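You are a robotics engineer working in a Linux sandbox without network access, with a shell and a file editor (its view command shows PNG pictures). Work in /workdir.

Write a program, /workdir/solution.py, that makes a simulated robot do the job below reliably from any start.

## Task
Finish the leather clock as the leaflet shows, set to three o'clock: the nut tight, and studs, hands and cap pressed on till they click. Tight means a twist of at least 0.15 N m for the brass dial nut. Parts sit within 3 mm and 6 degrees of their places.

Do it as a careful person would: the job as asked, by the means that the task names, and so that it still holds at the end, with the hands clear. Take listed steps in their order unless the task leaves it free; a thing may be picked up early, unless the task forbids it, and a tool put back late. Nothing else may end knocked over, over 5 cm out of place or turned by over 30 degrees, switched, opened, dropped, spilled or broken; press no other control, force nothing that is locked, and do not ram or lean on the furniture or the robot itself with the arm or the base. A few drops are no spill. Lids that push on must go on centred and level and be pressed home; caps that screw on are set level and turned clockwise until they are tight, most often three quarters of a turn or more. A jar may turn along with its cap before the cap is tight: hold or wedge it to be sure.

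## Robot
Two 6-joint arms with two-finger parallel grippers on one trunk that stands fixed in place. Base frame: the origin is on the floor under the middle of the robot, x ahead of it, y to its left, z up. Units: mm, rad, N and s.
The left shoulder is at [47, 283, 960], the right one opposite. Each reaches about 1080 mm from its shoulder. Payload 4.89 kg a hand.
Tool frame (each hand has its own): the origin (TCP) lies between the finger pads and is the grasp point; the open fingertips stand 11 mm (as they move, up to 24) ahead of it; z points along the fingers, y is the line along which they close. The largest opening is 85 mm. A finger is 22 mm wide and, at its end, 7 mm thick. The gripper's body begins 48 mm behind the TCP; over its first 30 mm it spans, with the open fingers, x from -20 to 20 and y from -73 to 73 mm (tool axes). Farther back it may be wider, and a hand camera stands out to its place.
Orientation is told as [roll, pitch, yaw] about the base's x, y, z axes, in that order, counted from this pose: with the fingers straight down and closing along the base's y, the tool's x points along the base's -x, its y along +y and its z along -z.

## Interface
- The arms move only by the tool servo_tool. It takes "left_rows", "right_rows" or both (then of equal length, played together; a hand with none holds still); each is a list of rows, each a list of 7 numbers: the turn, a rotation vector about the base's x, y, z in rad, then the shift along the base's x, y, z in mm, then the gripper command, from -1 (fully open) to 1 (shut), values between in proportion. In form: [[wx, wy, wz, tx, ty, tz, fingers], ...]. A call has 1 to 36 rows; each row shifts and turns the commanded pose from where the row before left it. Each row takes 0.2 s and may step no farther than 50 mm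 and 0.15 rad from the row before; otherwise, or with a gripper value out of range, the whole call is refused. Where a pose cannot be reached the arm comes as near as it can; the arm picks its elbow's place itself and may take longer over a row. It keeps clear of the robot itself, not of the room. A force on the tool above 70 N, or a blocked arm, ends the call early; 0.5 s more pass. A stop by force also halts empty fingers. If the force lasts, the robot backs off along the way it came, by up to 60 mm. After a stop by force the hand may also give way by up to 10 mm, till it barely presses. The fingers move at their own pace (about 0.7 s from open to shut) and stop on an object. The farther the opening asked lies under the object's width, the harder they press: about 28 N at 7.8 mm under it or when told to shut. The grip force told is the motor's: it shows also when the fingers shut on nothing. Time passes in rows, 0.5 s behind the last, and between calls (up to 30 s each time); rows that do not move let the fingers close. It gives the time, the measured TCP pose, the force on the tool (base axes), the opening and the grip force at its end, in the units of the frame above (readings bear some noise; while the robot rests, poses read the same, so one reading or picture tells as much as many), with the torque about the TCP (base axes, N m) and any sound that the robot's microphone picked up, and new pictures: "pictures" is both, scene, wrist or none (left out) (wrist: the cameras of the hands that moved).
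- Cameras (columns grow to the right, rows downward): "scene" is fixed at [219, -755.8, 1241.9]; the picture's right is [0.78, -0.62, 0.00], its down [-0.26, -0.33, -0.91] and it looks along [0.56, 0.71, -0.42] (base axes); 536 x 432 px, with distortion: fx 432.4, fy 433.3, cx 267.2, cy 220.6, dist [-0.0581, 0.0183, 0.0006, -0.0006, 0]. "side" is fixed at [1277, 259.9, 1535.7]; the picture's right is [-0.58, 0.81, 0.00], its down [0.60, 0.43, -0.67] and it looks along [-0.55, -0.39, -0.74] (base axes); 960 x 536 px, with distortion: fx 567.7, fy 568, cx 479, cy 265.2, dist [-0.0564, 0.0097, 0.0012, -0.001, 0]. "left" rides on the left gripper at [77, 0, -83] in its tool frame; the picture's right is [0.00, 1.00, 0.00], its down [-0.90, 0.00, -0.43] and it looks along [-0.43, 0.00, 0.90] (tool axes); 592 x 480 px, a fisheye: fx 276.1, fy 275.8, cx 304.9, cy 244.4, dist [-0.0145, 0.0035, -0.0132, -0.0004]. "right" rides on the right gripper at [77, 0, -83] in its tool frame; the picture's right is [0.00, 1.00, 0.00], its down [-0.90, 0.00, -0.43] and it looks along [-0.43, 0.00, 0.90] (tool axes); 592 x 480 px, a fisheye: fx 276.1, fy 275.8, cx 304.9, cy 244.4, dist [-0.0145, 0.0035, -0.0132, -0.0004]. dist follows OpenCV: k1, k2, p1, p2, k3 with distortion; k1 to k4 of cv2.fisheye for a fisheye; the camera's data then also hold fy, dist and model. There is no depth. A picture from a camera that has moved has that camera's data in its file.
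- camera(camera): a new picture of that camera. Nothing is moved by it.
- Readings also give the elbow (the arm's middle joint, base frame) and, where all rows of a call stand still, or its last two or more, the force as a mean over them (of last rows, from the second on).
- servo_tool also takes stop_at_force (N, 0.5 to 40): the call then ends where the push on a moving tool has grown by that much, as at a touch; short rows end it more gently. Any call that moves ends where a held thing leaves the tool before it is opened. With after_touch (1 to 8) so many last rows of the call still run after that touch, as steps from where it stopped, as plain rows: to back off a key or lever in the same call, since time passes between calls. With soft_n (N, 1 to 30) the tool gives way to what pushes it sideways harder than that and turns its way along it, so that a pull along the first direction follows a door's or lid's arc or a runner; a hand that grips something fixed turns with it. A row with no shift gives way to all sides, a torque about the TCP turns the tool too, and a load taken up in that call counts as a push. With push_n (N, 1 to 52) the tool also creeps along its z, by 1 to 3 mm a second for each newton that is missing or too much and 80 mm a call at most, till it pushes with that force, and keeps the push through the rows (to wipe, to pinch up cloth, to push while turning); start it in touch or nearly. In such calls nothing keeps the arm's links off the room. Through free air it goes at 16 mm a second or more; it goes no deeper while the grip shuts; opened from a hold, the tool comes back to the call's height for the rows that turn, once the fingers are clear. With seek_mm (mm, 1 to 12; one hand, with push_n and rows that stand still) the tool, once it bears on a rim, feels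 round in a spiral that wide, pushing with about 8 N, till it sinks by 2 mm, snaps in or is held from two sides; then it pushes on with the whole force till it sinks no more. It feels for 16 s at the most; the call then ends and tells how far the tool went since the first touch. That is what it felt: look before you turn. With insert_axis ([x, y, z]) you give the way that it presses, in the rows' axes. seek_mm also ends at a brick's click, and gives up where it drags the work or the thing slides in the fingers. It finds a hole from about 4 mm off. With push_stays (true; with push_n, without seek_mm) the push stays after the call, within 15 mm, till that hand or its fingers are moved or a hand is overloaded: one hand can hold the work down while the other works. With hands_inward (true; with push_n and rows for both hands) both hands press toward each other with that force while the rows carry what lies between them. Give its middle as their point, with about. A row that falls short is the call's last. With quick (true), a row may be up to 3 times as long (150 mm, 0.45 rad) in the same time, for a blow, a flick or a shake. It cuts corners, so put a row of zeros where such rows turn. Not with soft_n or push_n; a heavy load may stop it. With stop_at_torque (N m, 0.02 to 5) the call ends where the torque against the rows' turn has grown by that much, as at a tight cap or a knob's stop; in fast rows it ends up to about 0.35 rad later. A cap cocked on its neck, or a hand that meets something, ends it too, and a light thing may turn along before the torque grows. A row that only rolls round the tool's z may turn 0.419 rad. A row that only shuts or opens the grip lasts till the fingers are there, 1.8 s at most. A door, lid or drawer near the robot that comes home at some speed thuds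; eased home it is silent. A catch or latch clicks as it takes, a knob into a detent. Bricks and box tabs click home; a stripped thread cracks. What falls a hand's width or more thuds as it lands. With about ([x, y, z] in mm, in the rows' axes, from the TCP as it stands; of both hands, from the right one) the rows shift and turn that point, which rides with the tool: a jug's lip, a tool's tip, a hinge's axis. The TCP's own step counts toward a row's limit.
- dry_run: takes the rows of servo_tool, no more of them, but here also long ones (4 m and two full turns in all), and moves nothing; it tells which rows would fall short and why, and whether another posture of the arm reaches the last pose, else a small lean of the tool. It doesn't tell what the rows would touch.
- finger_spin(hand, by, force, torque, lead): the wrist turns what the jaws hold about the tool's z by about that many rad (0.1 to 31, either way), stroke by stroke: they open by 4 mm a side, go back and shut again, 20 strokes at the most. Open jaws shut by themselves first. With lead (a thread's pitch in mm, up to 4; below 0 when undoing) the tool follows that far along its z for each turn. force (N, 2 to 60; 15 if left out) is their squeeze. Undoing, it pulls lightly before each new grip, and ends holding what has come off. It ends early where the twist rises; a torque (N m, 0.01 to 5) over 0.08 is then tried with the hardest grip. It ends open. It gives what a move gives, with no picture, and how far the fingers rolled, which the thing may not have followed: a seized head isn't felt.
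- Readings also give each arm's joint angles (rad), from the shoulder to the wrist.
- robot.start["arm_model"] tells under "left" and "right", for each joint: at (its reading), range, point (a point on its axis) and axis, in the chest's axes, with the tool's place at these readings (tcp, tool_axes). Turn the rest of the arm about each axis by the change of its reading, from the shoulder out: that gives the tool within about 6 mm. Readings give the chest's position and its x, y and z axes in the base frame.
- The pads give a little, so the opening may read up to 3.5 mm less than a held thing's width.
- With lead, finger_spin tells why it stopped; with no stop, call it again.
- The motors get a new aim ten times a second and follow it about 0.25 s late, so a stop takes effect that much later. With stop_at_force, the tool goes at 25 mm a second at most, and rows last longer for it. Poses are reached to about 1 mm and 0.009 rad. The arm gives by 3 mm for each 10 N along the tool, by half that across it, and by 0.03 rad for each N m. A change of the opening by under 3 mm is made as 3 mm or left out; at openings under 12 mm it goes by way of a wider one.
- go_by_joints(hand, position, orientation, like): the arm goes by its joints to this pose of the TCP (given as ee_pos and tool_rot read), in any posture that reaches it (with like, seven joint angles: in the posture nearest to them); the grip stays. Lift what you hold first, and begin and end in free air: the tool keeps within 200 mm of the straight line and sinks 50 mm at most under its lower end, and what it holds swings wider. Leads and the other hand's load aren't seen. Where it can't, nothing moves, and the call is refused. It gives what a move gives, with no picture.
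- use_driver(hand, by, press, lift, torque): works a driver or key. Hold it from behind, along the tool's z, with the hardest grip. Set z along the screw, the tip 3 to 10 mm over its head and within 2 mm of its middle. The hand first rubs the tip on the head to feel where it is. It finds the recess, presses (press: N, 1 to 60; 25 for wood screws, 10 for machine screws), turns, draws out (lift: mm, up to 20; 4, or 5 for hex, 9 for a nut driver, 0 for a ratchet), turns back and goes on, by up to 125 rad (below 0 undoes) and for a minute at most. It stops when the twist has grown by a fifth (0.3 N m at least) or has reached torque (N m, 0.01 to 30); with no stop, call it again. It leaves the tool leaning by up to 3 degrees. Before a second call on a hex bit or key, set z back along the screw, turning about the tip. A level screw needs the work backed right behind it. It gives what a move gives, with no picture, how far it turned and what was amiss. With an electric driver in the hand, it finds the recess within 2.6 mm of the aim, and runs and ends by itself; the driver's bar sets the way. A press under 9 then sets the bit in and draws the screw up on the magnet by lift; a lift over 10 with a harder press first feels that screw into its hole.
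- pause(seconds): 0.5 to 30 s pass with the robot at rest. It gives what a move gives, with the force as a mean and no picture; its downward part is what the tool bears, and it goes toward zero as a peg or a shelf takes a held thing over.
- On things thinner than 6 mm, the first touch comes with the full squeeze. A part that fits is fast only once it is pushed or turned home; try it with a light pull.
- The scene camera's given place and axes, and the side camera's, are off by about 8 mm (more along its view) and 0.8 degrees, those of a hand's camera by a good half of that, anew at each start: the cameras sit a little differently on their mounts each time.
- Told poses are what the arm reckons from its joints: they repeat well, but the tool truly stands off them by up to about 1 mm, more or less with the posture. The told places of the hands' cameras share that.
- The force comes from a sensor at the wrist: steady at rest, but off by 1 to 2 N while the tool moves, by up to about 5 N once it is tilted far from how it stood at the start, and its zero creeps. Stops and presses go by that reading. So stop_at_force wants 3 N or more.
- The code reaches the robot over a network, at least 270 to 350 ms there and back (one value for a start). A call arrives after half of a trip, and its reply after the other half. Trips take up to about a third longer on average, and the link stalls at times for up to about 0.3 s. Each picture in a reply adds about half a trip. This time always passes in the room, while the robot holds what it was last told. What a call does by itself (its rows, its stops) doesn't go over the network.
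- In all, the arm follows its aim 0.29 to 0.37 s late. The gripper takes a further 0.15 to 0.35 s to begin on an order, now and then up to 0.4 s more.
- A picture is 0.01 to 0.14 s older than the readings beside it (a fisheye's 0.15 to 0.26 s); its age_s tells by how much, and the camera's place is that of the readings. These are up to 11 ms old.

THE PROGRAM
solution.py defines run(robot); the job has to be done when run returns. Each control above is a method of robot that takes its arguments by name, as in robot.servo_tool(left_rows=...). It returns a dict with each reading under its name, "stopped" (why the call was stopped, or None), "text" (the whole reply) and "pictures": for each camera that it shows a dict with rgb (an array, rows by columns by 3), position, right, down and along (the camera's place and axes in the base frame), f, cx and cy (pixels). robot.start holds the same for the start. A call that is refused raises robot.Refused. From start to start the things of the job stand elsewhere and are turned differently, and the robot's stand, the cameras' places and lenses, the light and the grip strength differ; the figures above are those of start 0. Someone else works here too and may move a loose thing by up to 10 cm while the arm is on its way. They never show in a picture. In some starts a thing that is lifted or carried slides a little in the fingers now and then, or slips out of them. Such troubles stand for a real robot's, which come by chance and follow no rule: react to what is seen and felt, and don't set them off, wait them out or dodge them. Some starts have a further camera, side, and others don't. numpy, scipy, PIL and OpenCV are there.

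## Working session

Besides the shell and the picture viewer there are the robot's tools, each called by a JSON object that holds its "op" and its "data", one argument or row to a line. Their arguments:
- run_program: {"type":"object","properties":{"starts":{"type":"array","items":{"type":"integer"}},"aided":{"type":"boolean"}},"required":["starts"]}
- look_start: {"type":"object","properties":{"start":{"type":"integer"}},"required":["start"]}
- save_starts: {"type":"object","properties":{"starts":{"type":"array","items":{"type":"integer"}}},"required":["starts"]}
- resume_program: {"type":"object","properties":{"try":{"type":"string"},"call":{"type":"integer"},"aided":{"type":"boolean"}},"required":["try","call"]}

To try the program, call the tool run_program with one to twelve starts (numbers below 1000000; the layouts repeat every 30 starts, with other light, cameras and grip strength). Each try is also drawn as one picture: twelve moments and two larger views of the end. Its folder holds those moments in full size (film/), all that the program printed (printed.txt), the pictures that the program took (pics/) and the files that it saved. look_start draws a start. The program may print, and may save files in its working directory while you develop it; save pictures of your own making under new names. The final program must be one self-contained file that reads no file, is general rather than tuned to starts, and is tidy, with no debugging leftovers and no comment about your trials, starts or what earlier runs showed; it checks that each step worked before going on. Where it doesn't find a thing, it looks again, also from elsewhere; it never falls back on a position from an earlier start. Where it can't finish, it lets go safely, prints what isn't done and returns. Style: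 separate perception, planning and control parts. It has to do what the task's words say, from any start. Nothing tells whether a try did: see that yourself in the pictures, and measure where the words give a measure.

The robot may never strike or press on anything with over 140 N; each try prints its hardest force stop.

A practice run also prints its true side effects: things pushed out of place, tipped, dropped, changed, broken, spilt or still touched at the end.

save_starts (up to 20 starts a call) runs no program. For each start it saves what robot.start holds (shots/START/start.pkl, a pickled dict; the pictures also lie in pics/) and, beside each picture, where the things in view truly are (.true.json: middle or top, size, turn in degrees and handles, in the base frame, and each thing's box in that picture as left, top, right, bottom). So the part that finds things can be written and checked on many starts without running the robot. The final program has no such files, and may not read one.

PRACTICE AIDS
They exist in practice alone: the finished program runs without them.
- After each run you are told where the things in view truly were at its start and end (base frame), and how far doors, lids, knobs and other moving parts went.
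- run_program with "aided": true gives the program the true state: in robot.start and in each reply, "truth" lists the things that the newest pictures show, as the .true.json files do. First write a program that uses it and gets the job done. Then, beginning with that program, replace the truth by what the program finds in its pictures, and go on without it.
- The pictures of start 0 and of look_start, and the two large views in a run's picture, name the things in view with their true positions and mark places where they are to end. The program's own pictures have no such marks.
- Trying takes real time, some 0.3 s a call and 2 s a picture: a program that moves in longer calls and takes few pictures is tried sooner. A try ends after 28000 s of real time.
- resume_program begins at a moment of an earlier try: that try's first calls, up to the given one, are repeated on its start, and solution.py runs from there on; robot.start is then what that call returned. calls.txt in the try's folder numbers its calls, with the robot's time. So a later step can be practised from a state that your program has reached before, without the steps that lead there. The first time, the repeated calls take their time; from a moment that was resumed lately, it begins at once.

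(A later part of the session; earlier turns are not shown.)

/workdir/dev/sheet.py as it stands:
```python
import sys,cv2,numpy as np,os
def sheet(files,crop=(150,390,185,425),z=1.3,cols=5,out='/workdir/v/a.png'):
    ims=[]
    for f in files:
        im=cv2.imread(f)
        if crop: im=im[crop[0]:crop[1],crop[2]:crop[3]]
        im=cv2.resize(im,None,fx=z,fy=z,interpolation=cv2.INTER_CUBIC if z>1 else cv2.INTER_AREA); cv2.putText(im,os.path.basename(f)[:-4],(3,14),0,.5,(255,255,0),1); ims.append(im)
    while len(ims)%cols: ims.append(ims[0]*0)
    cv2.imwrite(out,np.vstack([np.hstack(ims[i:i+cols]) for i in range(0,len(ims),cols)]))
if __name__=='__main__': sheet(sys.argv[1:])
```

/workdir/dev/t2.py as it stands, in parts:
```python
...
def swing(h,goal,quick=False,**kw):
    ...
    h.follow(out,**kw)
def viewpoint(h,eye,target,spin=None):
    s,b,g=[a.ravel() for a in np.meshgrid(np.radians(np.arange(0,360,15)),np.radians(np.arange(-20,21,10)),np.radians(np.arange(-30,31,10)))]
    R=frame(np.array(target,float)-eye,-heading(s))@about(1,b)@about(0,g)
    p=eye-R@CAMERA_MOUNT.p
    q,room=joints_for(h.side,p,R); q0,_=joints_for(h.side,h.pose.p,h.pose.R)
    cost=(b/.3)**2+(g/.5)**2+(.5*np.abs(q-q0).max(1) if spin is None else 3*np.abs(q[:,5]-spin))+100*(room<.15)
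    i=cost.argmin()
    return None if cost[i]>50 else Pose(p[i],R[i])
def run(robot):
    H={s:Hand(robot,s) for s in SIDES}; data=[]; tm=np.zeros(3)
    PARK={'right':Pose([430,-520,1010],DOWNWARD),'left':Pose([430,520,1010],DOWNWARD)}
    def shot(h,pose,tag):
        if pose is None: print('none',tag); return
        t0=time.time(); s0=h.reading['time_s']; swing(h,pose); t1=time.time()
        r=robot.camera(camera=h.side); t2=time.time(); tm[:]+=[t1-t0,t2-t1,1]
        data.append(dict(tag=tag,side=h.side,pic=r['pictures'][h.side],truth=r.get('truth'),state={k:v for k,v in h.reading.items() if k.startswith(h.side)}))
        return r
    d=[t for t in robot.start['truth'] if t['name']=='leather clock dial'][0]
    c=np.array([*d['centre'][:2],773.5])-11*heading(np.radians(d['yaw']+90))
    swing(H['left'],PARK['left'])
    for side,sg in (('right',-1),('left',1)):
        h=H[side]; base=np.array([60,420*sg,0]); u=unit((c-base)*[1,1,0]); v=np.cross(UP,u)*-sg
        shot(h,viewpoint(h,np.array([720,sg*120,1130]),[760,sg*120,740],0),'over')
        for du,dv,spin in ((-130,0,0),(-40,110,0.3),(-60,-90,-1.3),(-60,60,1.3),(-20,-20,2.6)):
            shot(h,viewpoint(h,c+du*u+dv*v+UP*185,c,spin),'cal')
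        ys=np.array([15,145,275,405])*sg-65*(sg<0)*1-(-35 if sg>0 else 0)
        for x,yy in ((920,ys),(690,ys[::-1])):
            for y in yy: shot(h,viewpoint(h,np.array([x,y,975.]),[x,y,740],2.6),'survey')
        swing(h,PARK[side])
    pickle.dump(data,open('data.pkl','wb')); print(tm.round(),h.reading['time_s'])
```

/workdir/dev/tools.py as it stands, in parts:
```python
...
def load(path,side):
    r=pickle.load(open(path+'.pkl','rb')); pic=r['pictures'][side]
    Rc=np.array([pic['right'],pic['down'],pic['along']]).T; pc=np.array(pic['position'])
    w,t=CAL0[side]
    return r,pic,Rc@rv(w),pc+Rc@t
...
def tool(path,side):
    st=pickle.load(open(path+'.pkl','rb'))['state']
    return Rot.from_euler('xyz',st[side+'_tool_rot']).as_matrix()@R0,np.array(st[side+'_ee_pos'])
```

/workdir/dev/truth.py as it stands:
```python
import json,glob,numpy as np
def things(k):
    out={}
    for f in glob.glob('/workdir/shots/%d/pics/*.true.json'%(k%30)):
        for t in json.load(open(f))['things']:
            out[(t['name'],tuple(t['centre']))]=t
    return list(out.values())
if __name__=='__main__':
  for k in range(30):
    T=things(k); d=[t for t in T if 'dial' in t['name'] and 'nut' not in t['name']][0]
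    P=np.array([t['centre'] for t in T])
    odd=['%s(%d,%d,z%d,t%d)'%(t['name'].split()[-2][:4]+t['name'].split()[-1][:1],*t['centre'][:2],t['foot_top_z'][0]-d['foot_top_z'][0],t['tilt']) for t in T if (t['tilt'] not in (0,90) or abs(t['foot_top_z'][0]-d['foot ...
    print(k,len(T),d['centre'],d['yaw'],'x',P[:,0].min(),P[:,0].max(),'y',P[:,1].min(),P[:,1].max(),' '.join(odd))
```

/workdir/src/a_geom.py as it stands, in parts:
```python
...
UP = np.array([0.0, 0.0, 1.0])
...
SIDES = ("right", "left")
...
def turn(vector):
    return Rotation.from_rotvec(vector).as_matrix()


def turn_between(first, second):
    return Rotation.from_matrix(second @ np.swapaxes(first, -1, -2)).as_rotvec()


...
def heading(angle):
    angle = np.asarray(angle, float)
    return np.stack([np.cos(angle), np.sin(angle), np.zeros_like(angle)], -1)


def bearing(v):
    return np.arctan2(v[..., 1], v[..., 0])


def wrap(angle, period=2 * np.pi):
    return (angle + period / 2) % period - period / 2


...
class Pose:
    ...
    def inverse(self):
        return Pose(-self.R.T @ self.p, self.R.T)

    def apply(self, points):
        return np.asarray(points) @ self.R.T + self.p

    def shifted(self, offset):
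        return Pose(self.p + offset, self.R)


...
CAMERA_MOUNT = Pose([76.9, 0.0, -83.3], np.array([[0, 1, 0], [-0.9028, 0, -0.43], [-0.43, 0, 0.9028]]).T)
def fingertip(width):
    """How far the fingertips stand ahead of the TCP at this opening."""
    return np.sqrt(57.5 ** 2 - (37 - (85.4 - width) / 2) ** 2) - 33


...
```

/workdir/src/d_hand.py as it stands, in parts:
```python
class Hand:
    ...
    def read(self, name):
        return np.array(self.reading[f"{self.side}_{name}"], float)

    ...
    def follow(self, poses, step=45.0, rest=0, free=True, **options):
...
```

{"op": "run_program", "data": {
  "starts": [0],
  "aided": true
}}

```text
start 0: the program ran to its end; ended at 185 s after 84 calls; force stops 0; side effects: none; picture: runs/017_start0/film.png
truly, at the start (base frame, mm): leather clock dial middle [801.0, -98.0, 778.0], turned -90.0 degrees; leather rosette middle [692.0, 244.0, 748.0], turned 179.0 degrees; turquoise stud middle [653.0, 173.0, 755.0], turned 97.0 degrees; round silver stud middle [791.0, 99.0, 752.0], turned 110.0 degrees; round silver stud middle [639.0, -250.0, 752.0], turned 169.0 degrees; black pyramid stud middle [828.0, -242.0, 753.0], turned -85.0 degrees; round silver stud middle [812.0, 46.0, 752.0], turned -149.0 degrees; round silver stud middle [950.0, -449.0, 752.0], turned 46.0 degrees; black pyramid stud middle [653.0, 97.0, 754.0], turned -60.0 degrees; round silver stud middle [810.0, -450.0, 752.0], turned 92.0 degrees; round silver stud middle [984.0, 82.0, 743.0], turned -67.0 degrees; black pyramid stud middle [750.0, -459.0, 754.0], turned 17.0 degrees; round silver stud middle [872.0, 246.0, 752.0], turned 72.0 degrees; round silver stud middle [903.0, -450.0, 752.0], turned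 -159.0 degrees; brass dial nut middle [781.0, 261.0, 748.0], turned 125.0 degrees; short hour hand middle [937.0, -258.0, 748.0], turned -70.0 degrees
truly, at the end (base frame, mm): leather clock dial middle [793.0, -102.0, 778.0], turned -92.0 degrees; leather rosette middle [692.0, 244.0, 748.0], turned 179.0 degrees; turquoise stud middle [653.0, 173.0, 755.0], turned 97.0 degrees; round silver stud middle [791.0, 99.0, 752.0], turned 110.0 degrees; round silver stud middle [759.0, -169.0, 783.0], turned 19.0 degrees; black pyramid stud middle [828.0, -242.0, 753.0], turned -85.0 degrees; round silver stud middle [812.0, 46.0, 752.0], turned -149.0 degrees; round silver stud middle [950.0, -449.0, 752.0], turned 46.0 degrees; black pyramid stud middle [653.0, 97.0, 754.0], turned -60.0 degrees; round silver stud middle [810.0, -450.0, 752.0], turned 92.0 degrees; round silver stud middle [984.0, 82.0, 743.0], turned -31.0 degrees; black pyramid stud middle [750.0, -459.0, 754.0], turned 17.0 degrees; round silver stud middle [873.0, 246.0, 752.0], turned 72.0 degrees; round silver stud middle [903.0, -449.0, 752.0], turned -159.0 degrees; brass dial nut middle [781.0, 262.0, 748.0], turned 125.0 degrees; short hour hand middle [937.0, -258.0, 748.0], turned -70.0 degrees
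w 15.6
F [0.  0.3 0.1]
('round silver stud', [658.0, -211.0, 752.0], 78.0, 90) [ 657.  -210.4  751.5]
F [-0.7 -1.4  2.5]
w 15.6 [-0.7 -1.2  2.8]
('leather clock dial', [801.0, -98.0, 778.0], -90.0, 0)
[0, 0] touch [ 0.3  0.  -1.6] [ 0.9 -0.1  0.6] True
  seek [-8.1 -3.8 -8.5] [1.3 0.1 7.8] ('the right tool went since the first touch', [-9.3, -3.9, -0.2]) None [] 18.6
   ('round silver stud', [737.0, -176.0, 776.0], -156.0, 3) [ 747.1 -172.   773.5]
[2.2, 0] touch [ 0.4  0.3 -1.3] [-0.1  0.1  1.4] True
  seek [-3.7  3.3  0.3] [-0.9  0.3  8.3] ('stopped in row 2 (right hand)', 'the held thing left the tool; the commanded pose is now the measured one') stopped in row 2 (right hand): the held thing left the tool; the commanded pose is now the measured one [] 13.0
   ('round silver stud', [749.0, -170.0, 780.0], -147.0, 51) [ 747.1 -172.   773.5]
[0, 2.5] touch [0.1 0.  0.2] [-0.2 -0.2  2. ] True
  seek [ 0.8 -4.4 -1. ] [-1.1  0.2  8.2] ('the right tool went since the first touch', [0.5, -4.5, -1.1]) None [] 19.400000000000006
   ('round silver stud', [755.0, -169.0, 781.0], -130.0, 60) [ 747.1 -172.   773.5]
[-2.5, 0] touch [-0.1 -0.1 -0.1] [-0.3 -0.2  1.6] True
  seek [-0.4 -3.9 -2.1] [-1.1  0.1  8.3] ('the right tool went since the first touch', [-0.7, -4.1, -1.6]) None [] 19.599999999999994
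   ('round silver stud', [753.0, -171.0, 782.0], -14.0, 122) [ 747.1 -172.   773.5]
[-2, -2.5] touch [ 0.3  0.3 -1.4] [-0.2  0.4  1.2] True
  seek [  1.2  -4.  -11.5] [-2.  -0.2  8. ] ('stopped in row 2 (right hand)', 'it sank and bears again, or is held from two sides; the commanded pose is now the measured one') stopped in row 2 (right hand): it sank and bears again, or is held from two sides; the commanded pose is now the measured one [] 18.799999999999983
   ('round silver stud', [759.0, -169.0, 783.0], 19.0, 166) [ 747.1 -172.   773.5]
```

```bash
cd /workdir; python -c "
import sys; sys.path.insert(0,'dev')
from sheet import sheet
sheet(['runs/017_start0/%s.png'%n for n in 'st0 held0 above0 in0 above1 in1'.split()],crop=(230,350,235,355),z=4.4,cols=3)"
```

```text
(no output)
```

View /workdir/v/a.png

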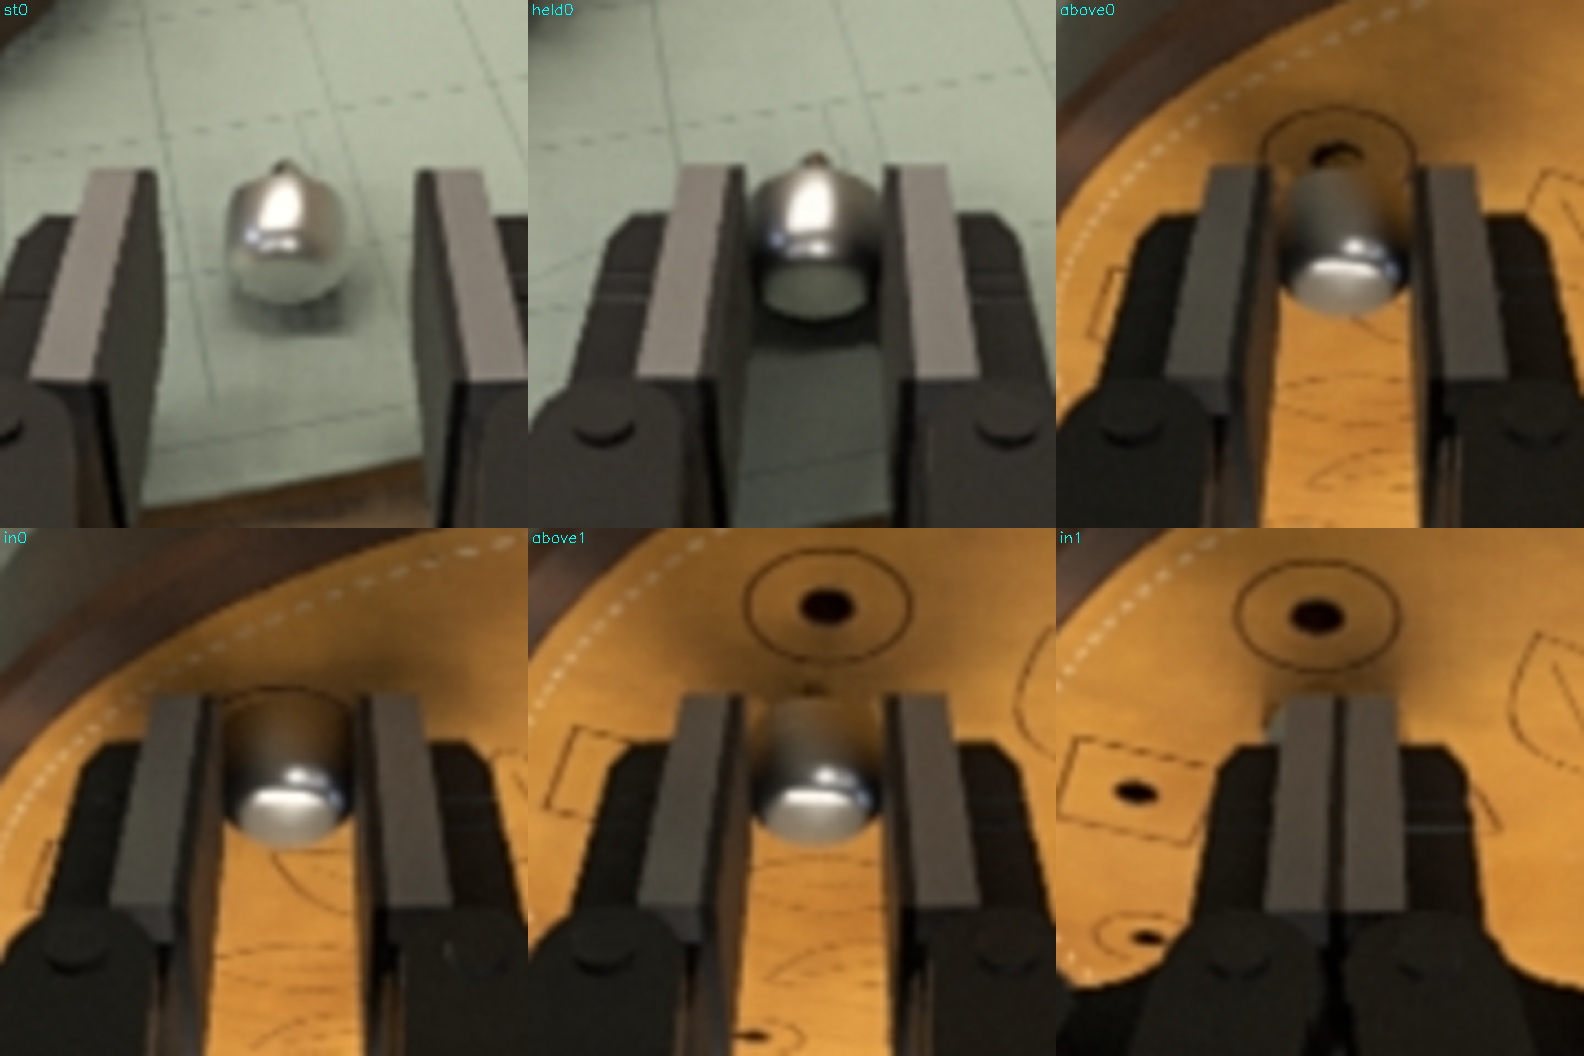

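```bash
cd /workdir; cat > src/b_view.py <<'EOF'


def gripper_pieces(width):
    """Convex pieces (corner points in tool axes) that enclose the gripper at this opening."""
    tip, half = fingertip(width), width / 2
    pieces = []
    for s in (-1, 1):
        for corners in (
                [(11, half, tip), (11, half + 7, tip), (11, half + 7, tip - 38), (11, half, tip - 38)],
                [(11, half + 7, tip - 3), (11, half + 13.5, tip - 7), (11, half + 15, tip - 30), (11, half + 7, tip - 38)],
                [(14, half + 14, tip - 26), (14, half + 32, tip - 42), (14, half + 32, tip - 57), (20, half, tip - 57),
                 (20, half, tip - 36)],
                [(20, half + 32, tip - 50), (20, 75, -52), (20, 75, -92), (20, 0, -92), (20, 0, -48), (20, half, tip - 50)]):
            pieces.append(np.array([(k * x, s * y, z) for x, y, z in corners for k in (-1, 1)]))
    ring = 39 * heading(np.arange(12) * np.pi / 6)
    pieces.append(np.vstack([ring + [0, 0, -62], ring + [0, 0, -200]]))
    for low, high in (((30, -20, -117), (102, 20, -77)), ((-57, -20, -122), (-30, 20, -77))):
        pieces.append(np.array([(x, y, z) for x in (low[0], high[0]) for y in (low[1], high[1]) for z in (low[2], high[2])]))
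    return pieces


class View:
    """A hand camera's picture with the pose it was taken from."""

    def __init__(self, picture, width, mount):
        self.rgb = np.asarray(picture["rgb"], np.float32)
        self.focal = np.array([picture["f"], picture["fy"]])
        self.centre = np.array([picture["cx"], picture["cy"]])
        self.dist = np.array(picture["dist"], float)
        self.told = Pose(picture["position"], np.array([picture["right"], picture["down"], picture["along"]]).T)
        self.width = width
        self.set_mount(mount)

    def set_mount(self, mount):
        self.pose = self.told @ mount
        self.tool = self.told @ CAMERA_MOUNT.inverse()
        rows, cols = np.indices(self.rgb.shape[:2])
        self.clear = (np.hypot(cols - self.centre[0], rows - self.centre[1]) < 280).astype(np.uint8)
        for piece in gripper_pieces(self.width)[:8]:
            edges = (piece[:, None, None] + np.linspace(0, 1, 5)[:, None] * (piece[None, :, None] - piece[:, None, None]))
            outline = cv2.convexHull(self.project(self.tool.apply(edges.reshape(-1, 3))).astype(np.float32))
            cv2.fillConvexPoly(self.clear, np.round(outline).astype(np.int32), 0)
        self.clear[410:] = 0
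        self.clear = cv2.erode(self.clear, np.ones((7, 7), np.uint8), borderValue=0)

    def bent(self, angle):
        a = angle * angle
        return angle * (1 + a * (self.dist[0] + a * (self.dist[1] + a * (self.dist[2] + a * self.dist[3]))))

    def project(self, points, pose=None):
        pose = pose or self.pose
        c = (points - pose.p) @ pose.R
        off_axis = np.hypot(c[..., 0], c[..., 1]) + 1e-9
        angle = np.arctan2(off_axis, c[..., 2])
        radius = self.bent(np.minimum(angle, 1.3)) + np.maximum(angle - 1.3, 0)
        return c[..., :2] * (radius / off_axis)[..., None] * self.focal + self.centre

    def on_level(self, pixels, height):
        """Where the rays through these pixels meet a level plane."""
        m = (pixels - self.centre) / self.focal
        radius = np.linalg.norm(m, axis=-1, keepdims=True) + 1e-9
        angle = radius
        for _ in range(6):
            angle = angle - (self.bent(angle) - radius)
        rays = np.concatenate([m / radius * np.sin(angle), np.cos(angle)], -1) @ self.pose.R.T
        return self.pose.p + rays * ((height - self.pose.p[2]) / np.minimum(rays[..., 2], -1e-3))[..., None]

    def sample(self, points, image=None):
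        """Colours at a grid of points, and which of them the gripper does not hide."""
        uv = self.project(points).astype(np.float32)
        u, v = uv[..., 0].copy(), uv[..., 1].copy()
        return (cv2.remap(self.rgb if image is None else image, u, v, cv2.INTER_LINEAR),
                cv2.remap(self.clear, u, v, cv2.INTER_NEAREST) > 0)


def level_grid(xs, ys, height):
    return np.stack(np.broadcast_arrays(np.asarray(xs)[:, None], np.asarray(ys)[None, :], height), -1).astype(float)


def disc(radius):
    return cv2.getStructuringElement(cv2.MORPH_ELLIPSE, (2 * int(radius) + 1,) * 2)


def blur(image, sigma):
    return cv2.GaussianBlur(np.asarray(image, np.float32), (0, 0), sigma)


def dark_spots(view):
    """Pixel positions of small dark spots on bright orange ground."""
    red = view.rgb[..., 0]
    ground = cv2.morphologyEx(blur(view.rgb, 0.8), cv2.MORPH_CLOSE, disc(9))
    depth = 1 - red / np.maximum(ground[..., 0], 1)
    spots = (depth > 0.5) & (ground[..., 0] > 60) & (ground[..., 0] > 1.3 * ground[..., 2]) & (view.clear > 0)
    count, labels, stats, _ = cv2.connectedComponentsWithStats(spots.astype(np.uint8))
    found = []
    for i in range(1, count):
        x, y, w, h, area = stats[i]
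        if 3 <= area < 250 and area > 0.55 * w * h and max(w, h) < 3 * min(w, h):
            box = np.s_[y - 1:y + h + 1, x - 1:x + w + 1]
            weight = cv2.dilate((labels[box] == i).astype(np.uint8), np.ones((3, 3))) * np.clip(depth[box] - 0.2, 0, 0.55)
            rows, cols = np.indices(weight.shape)
            found.append([x - 1 + np.average(cols, weights=weight), y - 1 + np.average(rows, weights=weight)])
    return np.array(found).reshape(-1, 2)


DIAL_RADIUS, HOLE_CIRCLE, DIAL_HEIGHT = 115.0, 86.0, 30.0
HOUR = np.pi / 6


def hole_places(centre, angle):
    """The twelve holes, clockwise from twelve o'clock."""
    return centre + HOLE_CIRCLE * heading(angle - np.arange(12) * HOUR)


def find_hole_ring(view):
    """Centre and turn of the dial's ring of holes in one picture, its height from the ring's size."""
    level = view.pose.p[2] - 300
    spots = view.on_level(dark_spots(view), level) @ [1, 1j, 0]
    first, second = np.nonzero(~np.eye(len(spots), dtype=bool))
    if len(first) < 12:
        return None
    step = np.exp(2j * HOUR)
    centres = (spots[second] - step * spots[first]) / (1 - step)
    arms = spots[first] - centres
    rings = centres[:, None] + arms[:, None] * np.exp(1j * HOUR * np.arange(12))
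    misses = np.abs(rings[:, :, None] - spots).min(2) / np.abs(arms)[:, None]
    votes = np.clip(1 - (misses / 0.08) ** 2, 0, 1).sum(1) * (np.abs(arms) > 40) * (np.abs(arms) < 220)
    best = votes.argmax()
    if votes[best] < 6:
        return None
    seen = np.array([centres[best].real, centres[best].imag, level])
    return view.pose.p + (seen - view.pose.p) * HOLE_CIRCLE / abs(arms[best]), np.angle(arms[best])


def calibrate(views):
    """The camera's true seat on its hand, from several looks at the dial's holes; also the dial's centre and turn."""
    rings = [(view, find_hole_ring(view)) for view in views]
    rings = [(view, ring) for view, ring in rings if ring]
    if not rings:
        return None
    last = rings[-1][1]
    rings = [(view, ring) for view, ring in rings if np.linalg.norm((ring[0] - last[0])[:2]) < 25]
    pairs = []
    for view, (centre, angle) in rings:
        spots = dark_spots(view)
        gaps = np.linalg.norm(view.project(hole_places(centre, last[1] + wrap(angle - last[1], HOUR)))[:, None] - spots, axis=2)
        seen = gaps.min(1) < 12
        pairs.append((view, seen, spots[gaps.argmin(1)][seen]))

    def misfit(x):
        mount = Pose(x[:3], turn(x[3:6] / 300))
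        holes = hole_places(x[6:9], x[9] / 100)
        return np.concatenate([(view.project(holes[seen], view.told @ mount) - spots).ravel()
                               for view, seen, spots in pairs] + [x[:6] * 0.02])

    fit = least_squares(misfit, np.r_[np.zeros(6), last[0], 100 * last[1]], loss="soft_l1", f_scale=0.5)
    ends = np.cumsum([2 * seen.sum() for _, seen, _ in pairs])
    worst = max(np.median(np.abs(part)) for part in np.split(fit.fun, ends)[:-1])
    if len(pairs) < 4 or worst > 0.8:
        return None
    return Pose(fit.x[:3], turn(fit.x[3:6] / 300)), fit.x[6:9], fit.x[9] / 100
EOF
cat > dev/lib.py <<'EOF'
import pickle,glob,os,time,sys
for _f in sorted(glob.glob('/workdir/src/[abc]_*.py')): exec(compile(open(_f).read(),_f,'exec'))
sys.path.insert(0,'/workdir/dev')
from truth import things
np.set_printoptions(precision=2,suppress=True,linewidth=170)
IDENT=Pose(np.zeros(3),np.eye(3))
def survey_data(k):
    f=sorted(glob.glob('/workdir/runs/*_start%d/data.pkl'%k))[-1]
    D=pickle.load(open(f,'rb'))
    for d in D: d['view']=View(d['pic'],d['state'][d['side']+'_width'],IDENT)
    cal={}
    for s in SIDES:
        cal[s]=calibrate([d['view'] for d in D if d['side']==s and d['tag'] in('cal','over')])
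        for d in D:
            if d['side']==s and cal[s]: d['view'].set_mount(cal[s][0])
    return D,cal
def save(im,name='a'): cv2.imwrite('/workdir/v/%s.png'%name,np.clip(im,0,255).astype(np.uint8)[...,::-1] if im.ndim==3 else np.clip(im,0,255).astype(np.uint8))
def tile(ims,cols):
    ims=list(ims); h=max(i.shape[0] for i in ims); w=max(i.shape[1] for i in ims)
    ims=[np.pad(i if i.ndim==3 else np.dstack([i]*3),((0,h-i.shape[0]),(0,w-i.shape[1]),(0,0))) for i in ims]
    while len(ims)%cols: ims.append(ims[0]*0)
    return np.vstack([np.hstack(ims[i:i+cols]) for i in range(0,len(ims),cols)])
EOF
cat > /tmp/x.py <<'EOF'
exec(open('/workdir/dev/lib.py').read())
for k in (7,13,22,28):
    t=time.time(); D,cal=survey_data(k)
    print(k,[t['centre'] for t in things(k) if 'clock dial' in t['name']],time.time()-t)
    for s in SIDES:
        m,c,a=cal[s]; print('  ',s,m.p,np.degrees(Rotation.from_matrix(m.R).as_rotvec()),c,np.degrees(wrap(a,HOUR)).round(2), [find_hole_ring(d['view'])[0].round(1) for d in D if d['side']==s and d['tag']=='over'])
ims=[]
for v in (D[1]['view'],D[20]['view']):
    im=v.rgb.copy(); im[v.clear==0]=im[v.clear==0]*1.5+[0,0,60]; ims.append(im)
r=pickle.load(open('/workdir/runs/017_start0/held0.pkl','rb')); v=View(r['pictures']['right'],15.6,Pose([2.42,3.5,-3.6],turn(np.radians([-0.4,0.01,0.07]))))
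im=v.rgb.copy(); im[v.clear==0]=im[v.clear==0]*1.5+[0,0,60]; ims.append(im)
save(tile(ims,3))
EOF
python /tmp/x.py
```

```text
7 [[806.0, 66.0, 778.0]] 1.2812516689300537
   right [5.14 2.44 0.01] [ 0.26 -0.1   0.08] [796.26  64.6  773.55] -0.59 [array([796.2,  64.5, 773.7])]
   left [ 0.55 -0.55 -0.42] [-0.41  0.32 -0.02] [795.44  65.62 773.31] -0.56 [array([795.3,  65.6, 773.7])]
13 [[801.0, -43.0, 778.0]] 1.360382318496704
   right [ 2.11  2.95 -4.75] [ 0.15  0.08 -0.53] [791.12 -42.63 772.57] -0.06 [array([791.3, -42.6, 773.4])]
   left [ 1.25  0.8  -4.46] [ 0.29 -0.07  0.31] [789.38 -42.55 774.23] -0.09 [array([789.5, -42.9, 773.4])]
22 [[818.0, -147.0, 778.0]] 1.087921380996704
   right [ 2.06  3.55 -5.24] [-0.06 -0.23  0.44] [ 805.83 -147.9   773.7 ] 0.83 [array([ 805.9, -147.8,  773.5])]Traceback (most recent call last):
  File "/tmp/x.py", line 6, in <module>
    m,c,a=cal[s]; print('  ',s,m.p,np.degrees(Rotation.from_matrix(m.R).as_rotvec()),c,np.degrees(wrap(a,HOUR)).round(2), [find_hole_ring(d['view'])[0].round(1) for d in D if d['side']==s and d['tag']=='over'])
                                                                                                                           ~~~~~~~~~~~~~~~~~~~~~~~~~^^^
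TypeError: 'NoneType' object is not subscriptable
```

View /workdir/v/a.png

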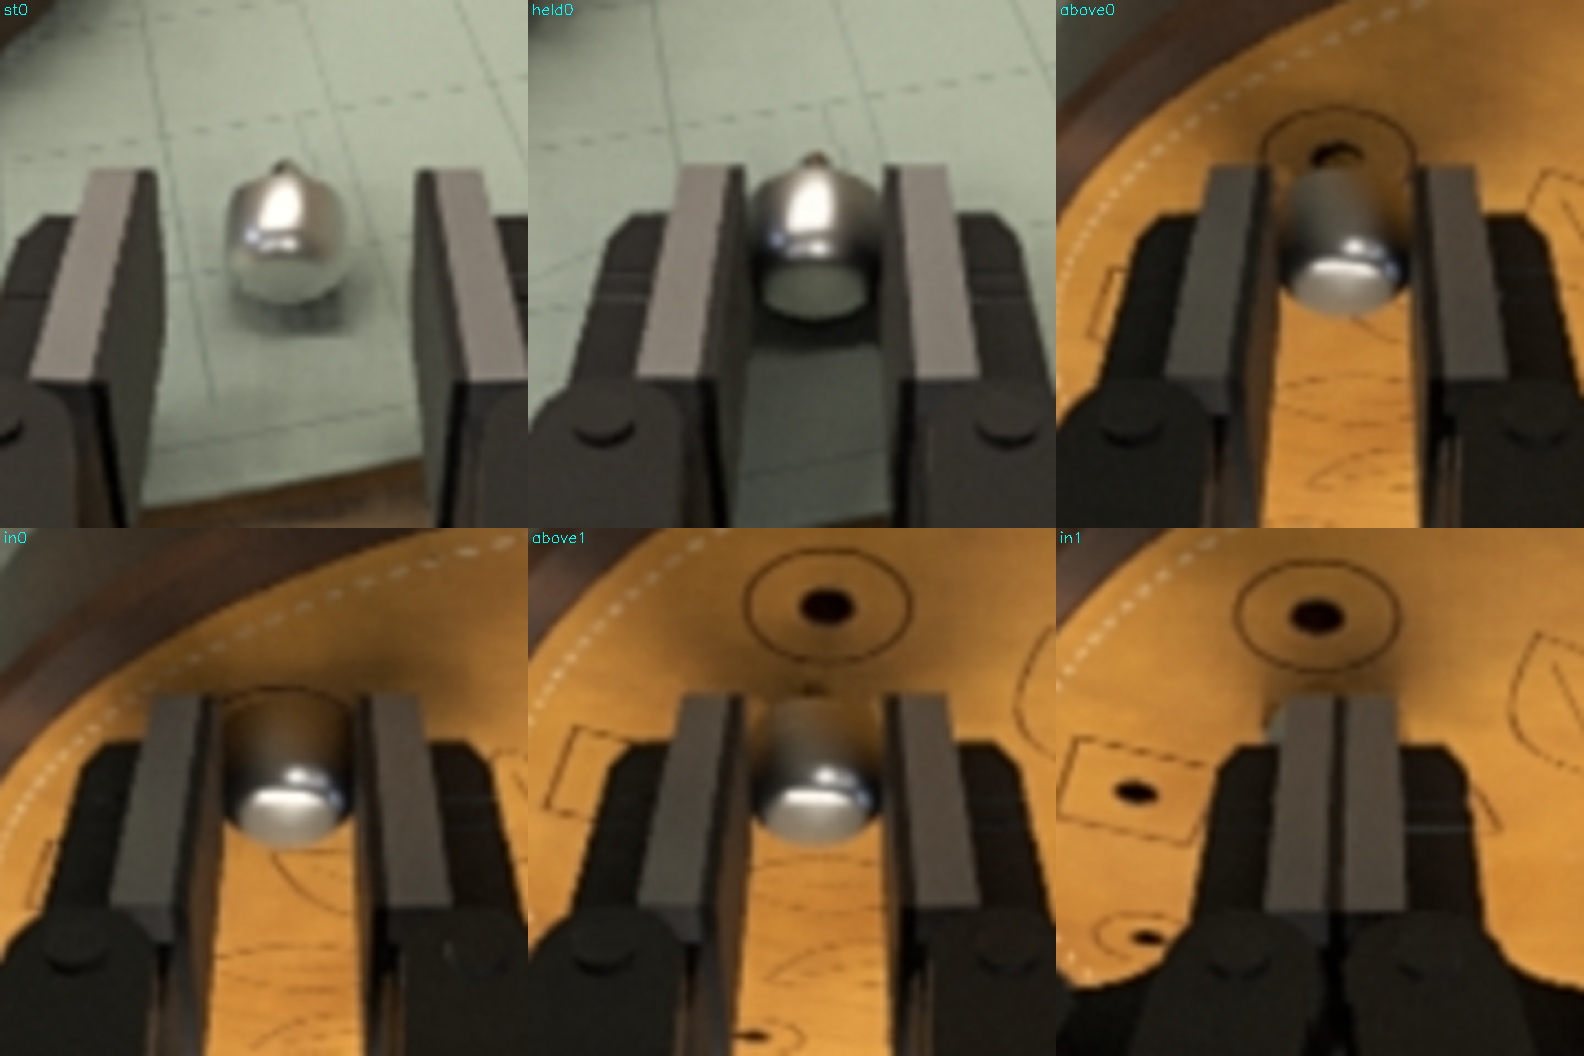

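```bash
cd /workdir; sed -i "s/, \[find_hole_ring.*$/)/" /tmp/x.py; python /tmp/x.py | tail -5
```

```text
   right [ 2.06  3.55 -5.24] [-0.06 -0.23  0.44] [ 805.83 -147.9   773.7 ] 0.83
   left [ 0.99 -0.38 -0.41] [-0.35  0.29 -0.07] [ 807.72 -147.62  773.85] 1.11
28 [[830.0, -58.0, 778.0]] 1.1766793727874756
   right [ 0.95 -1.18 -1.51] [-0.16  0.51  0.53] [832.81 -69.57 772.63] 9.41
   left [-2.96  2.81 -3.15] [-0.05  0.09  0.31] [831.61 -69.2  773.17] 9.53
```

View /workdir/v/a.png

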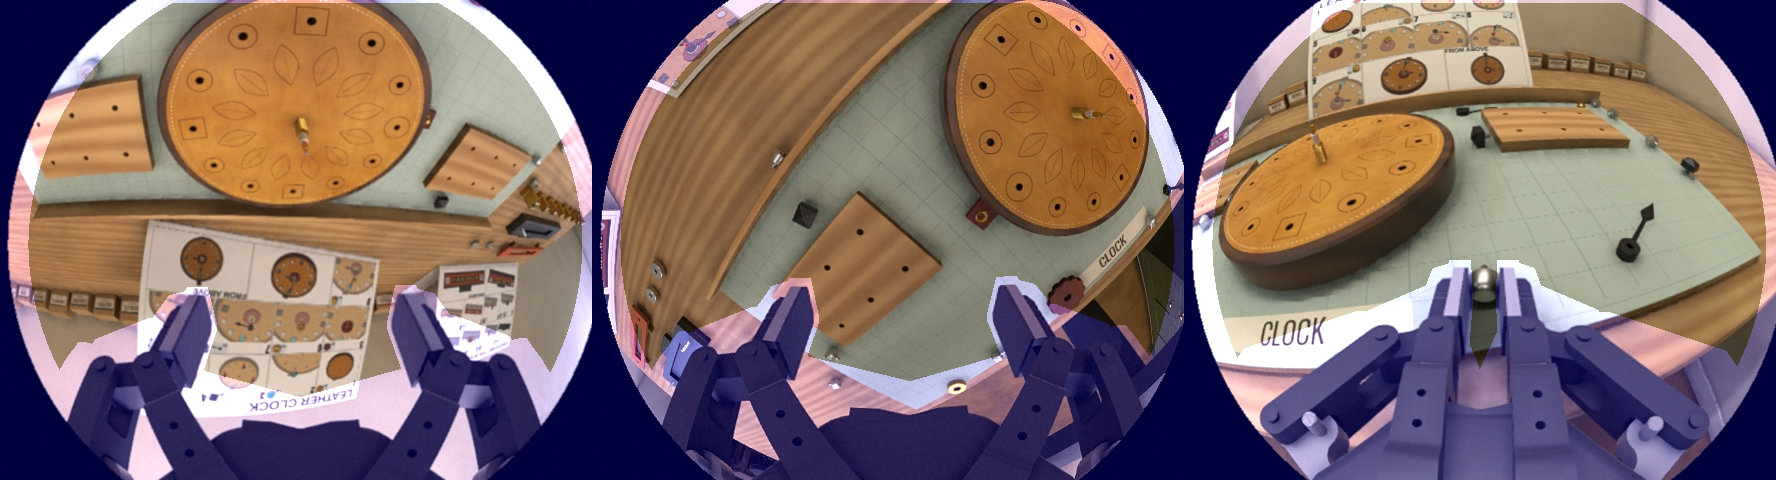

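```bash
cd /workdir; cat >> dev/lib.py <<'EOF'
def mosaic0(views,xs,ys,z,p=8):
    G=level_grid(xs,ys,z); num=0;den=1e-12
    for v in views:
        c,ok=v.sample(G); d=v.pose.p-G; w=ok*(d[...,2]/np.linalg.norm(d,axis=-1))**p/(d[...,2]/200)**4
        num=num+c*w[...,None]; den=den+w
    return num/den[...,None]
EOF
cat > /tmp/x.py <<'EOF'
exec(open('/workdir/dev/lib.py').read())
ims=[]
for k in (13,28):
    D,cal=survey_data(k)
    ims.append(mosaic0([d['view'] for d in D if d['tag']=='survey'],np.arange(1100,560,-.7),np.arange(560,-620,-.7),748,30))
save(tile(ims,1))
EOF
python /tmp/x.py
```

```text
(no output)
```

View /workdir/v/a.png

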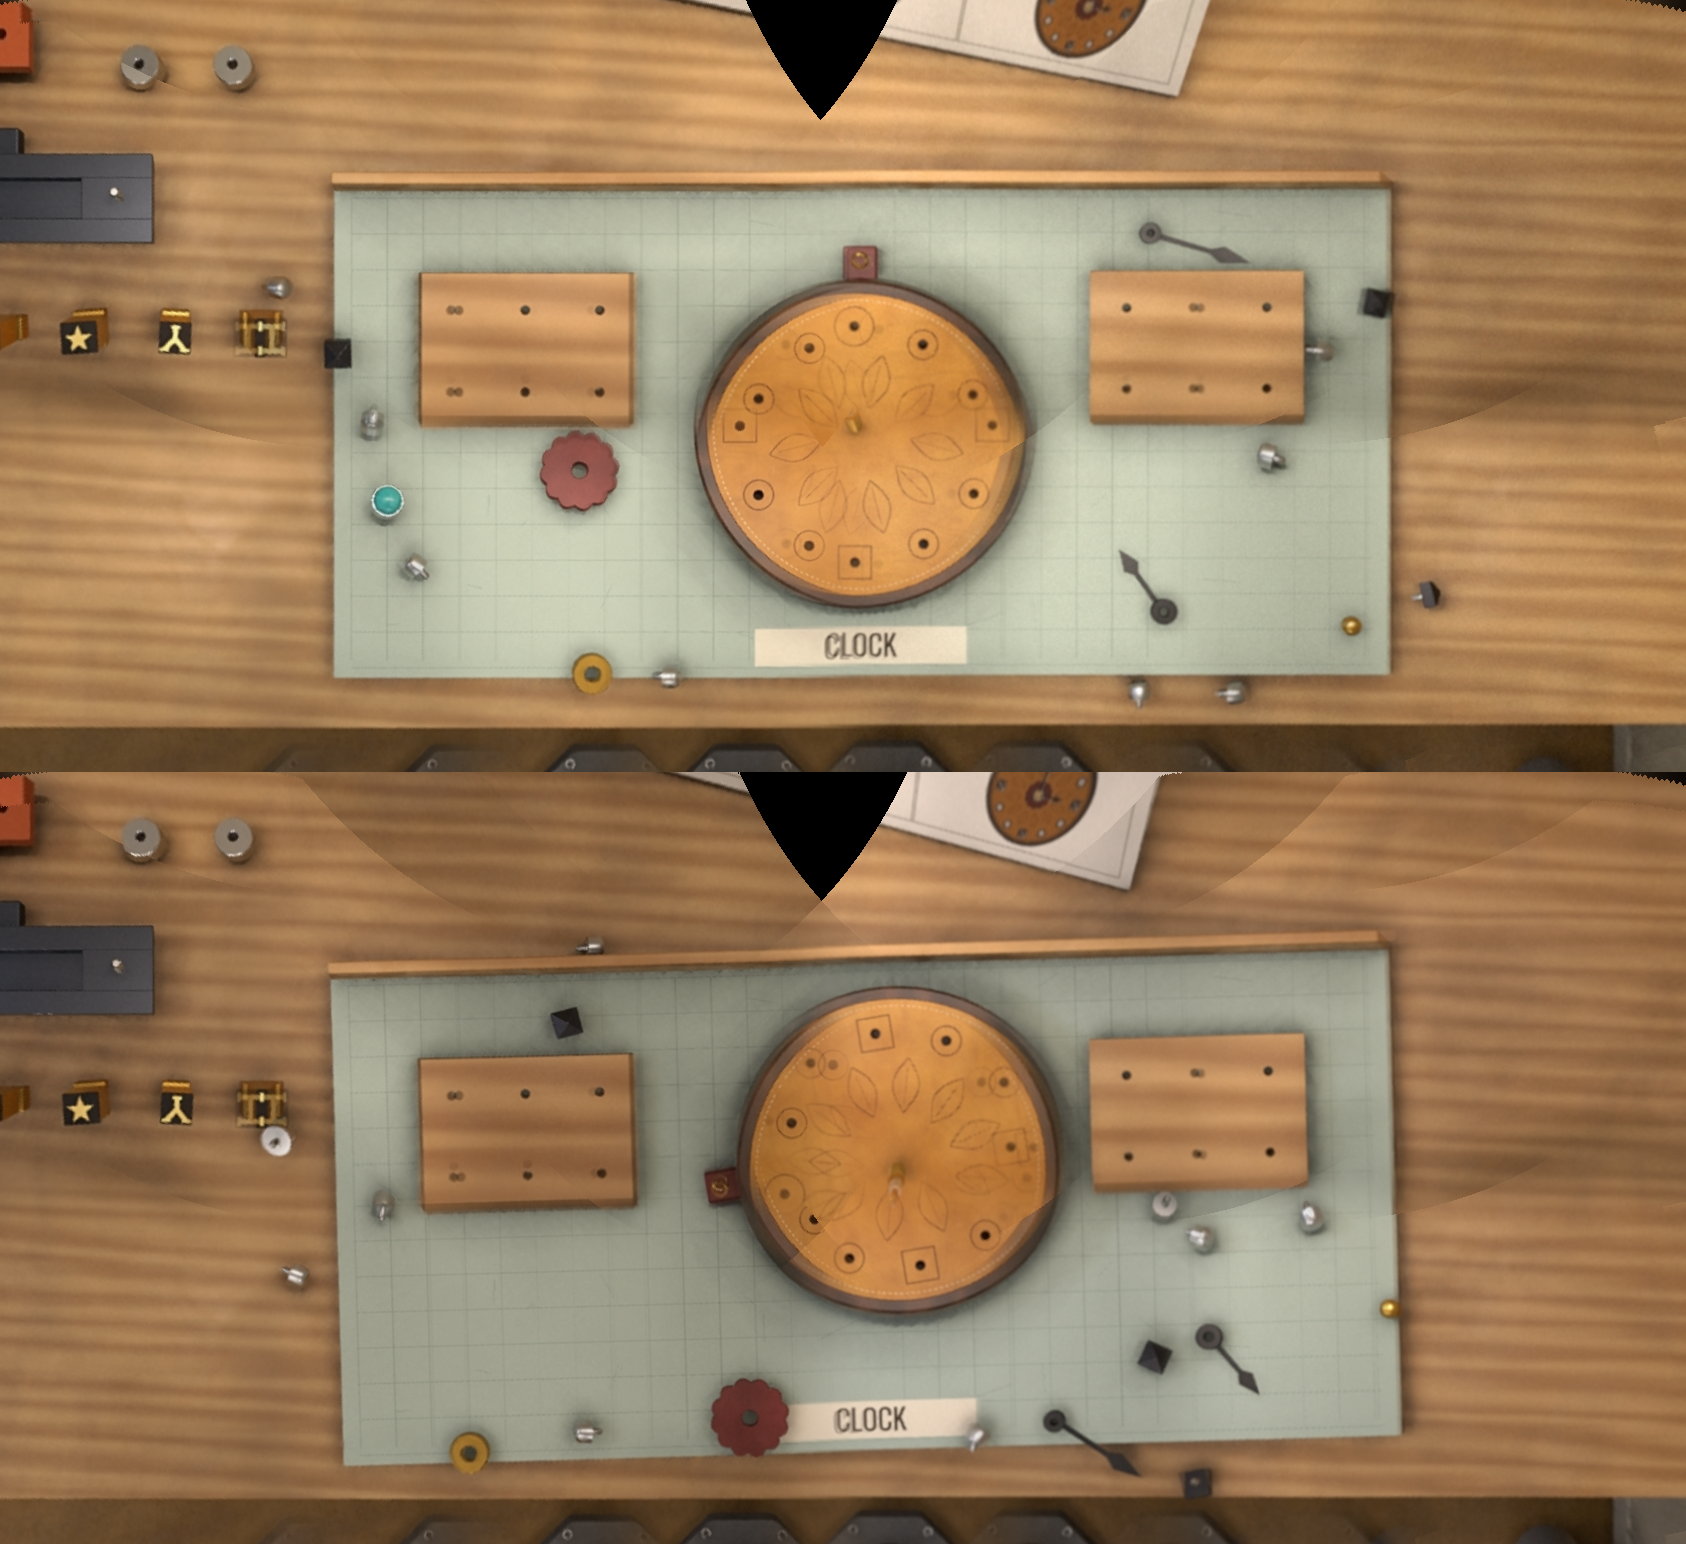

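```bash
cd /workdir; python - <<'EOF'
s=open('dev/t2.py').read()
s=s.replace("def viewpoint(h,eye,target,spin=None):","def viewpoint(h,eye,target,spin=None,shaft=None):")
s=s.replace("    i=cost.argmin()\n","""    if shaft is not None:
        tips=p[:,None]+np.einsum('nij,kj->nki',R,np.array([[11,56,11],[-11,56,11],[11,-56,11],[-11,-56,11.]]))
        near=np.linalg.norm((p-shaft)[:,:2],axis=1)<110
        cost=cost+100*(tips[...,2].min(1)<np.where(near|(p[:,1]>300),825,790))
    i=cost.argmin()\n""")
s=s.replace("(690,ys[::-1])","(715,ys[::-1])")
s=s.replace("        swing(h,PARK[side])\n    pickle","""        P=[t for t in ALL if (t['centre'][1]>0)==(sg>0)]
        P.sort(key=lambda t:np.arctan2(t['centre'][0]-800,-sg*(t['centre'][1]-sg*200)))
        for t in P:
            tg=np.array(t['centre'],float); a0=bearing(tg-base)
            h.follow([Pose([*h.pose.p[:2],max(h.pose.p[2],875)],h.pose.R)]) if h.pose.p[2]<870 else 0
            for j,a in enumerate((np.pi,np.pi/3,-np.pi/3)):
                for hh in (150,170,195):
                    v=viewpoint(h,tg+70*heading(a0+a)+UP*hh,tg,None,c)
                    if v is not None: break
                if v is None: print('none'); continue
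                if j==0 or np.linalg.norm(turn_between(h.pose.R,v.R))>.8:
                    if j: h.follow([Pose([*h.pose.p[:2],max(h.pose.p[2],875)],h.pose.R)])
                    swing(h,Pose([*v.p[:2],max(v.p[2],875)],v.R))
                shot(h,v,'close'); data[-1]['thing']=t
        h.follow([h.pose.shifted(UP*70)])
        swing(h,PARK[side])
    pickle""")
s=s.replace("    swing(H['left'],PARK['left'])","    ALL=[t for t in robot.start['truth'] if t is not d]\n    swing(H['left'],PARK['left'])")
open('dev/t2.py','w').write(s)
EOF
cat src/a_geom.py src/d_hand.py dev/t2.py > solution.py
```

```text
(no output)
```

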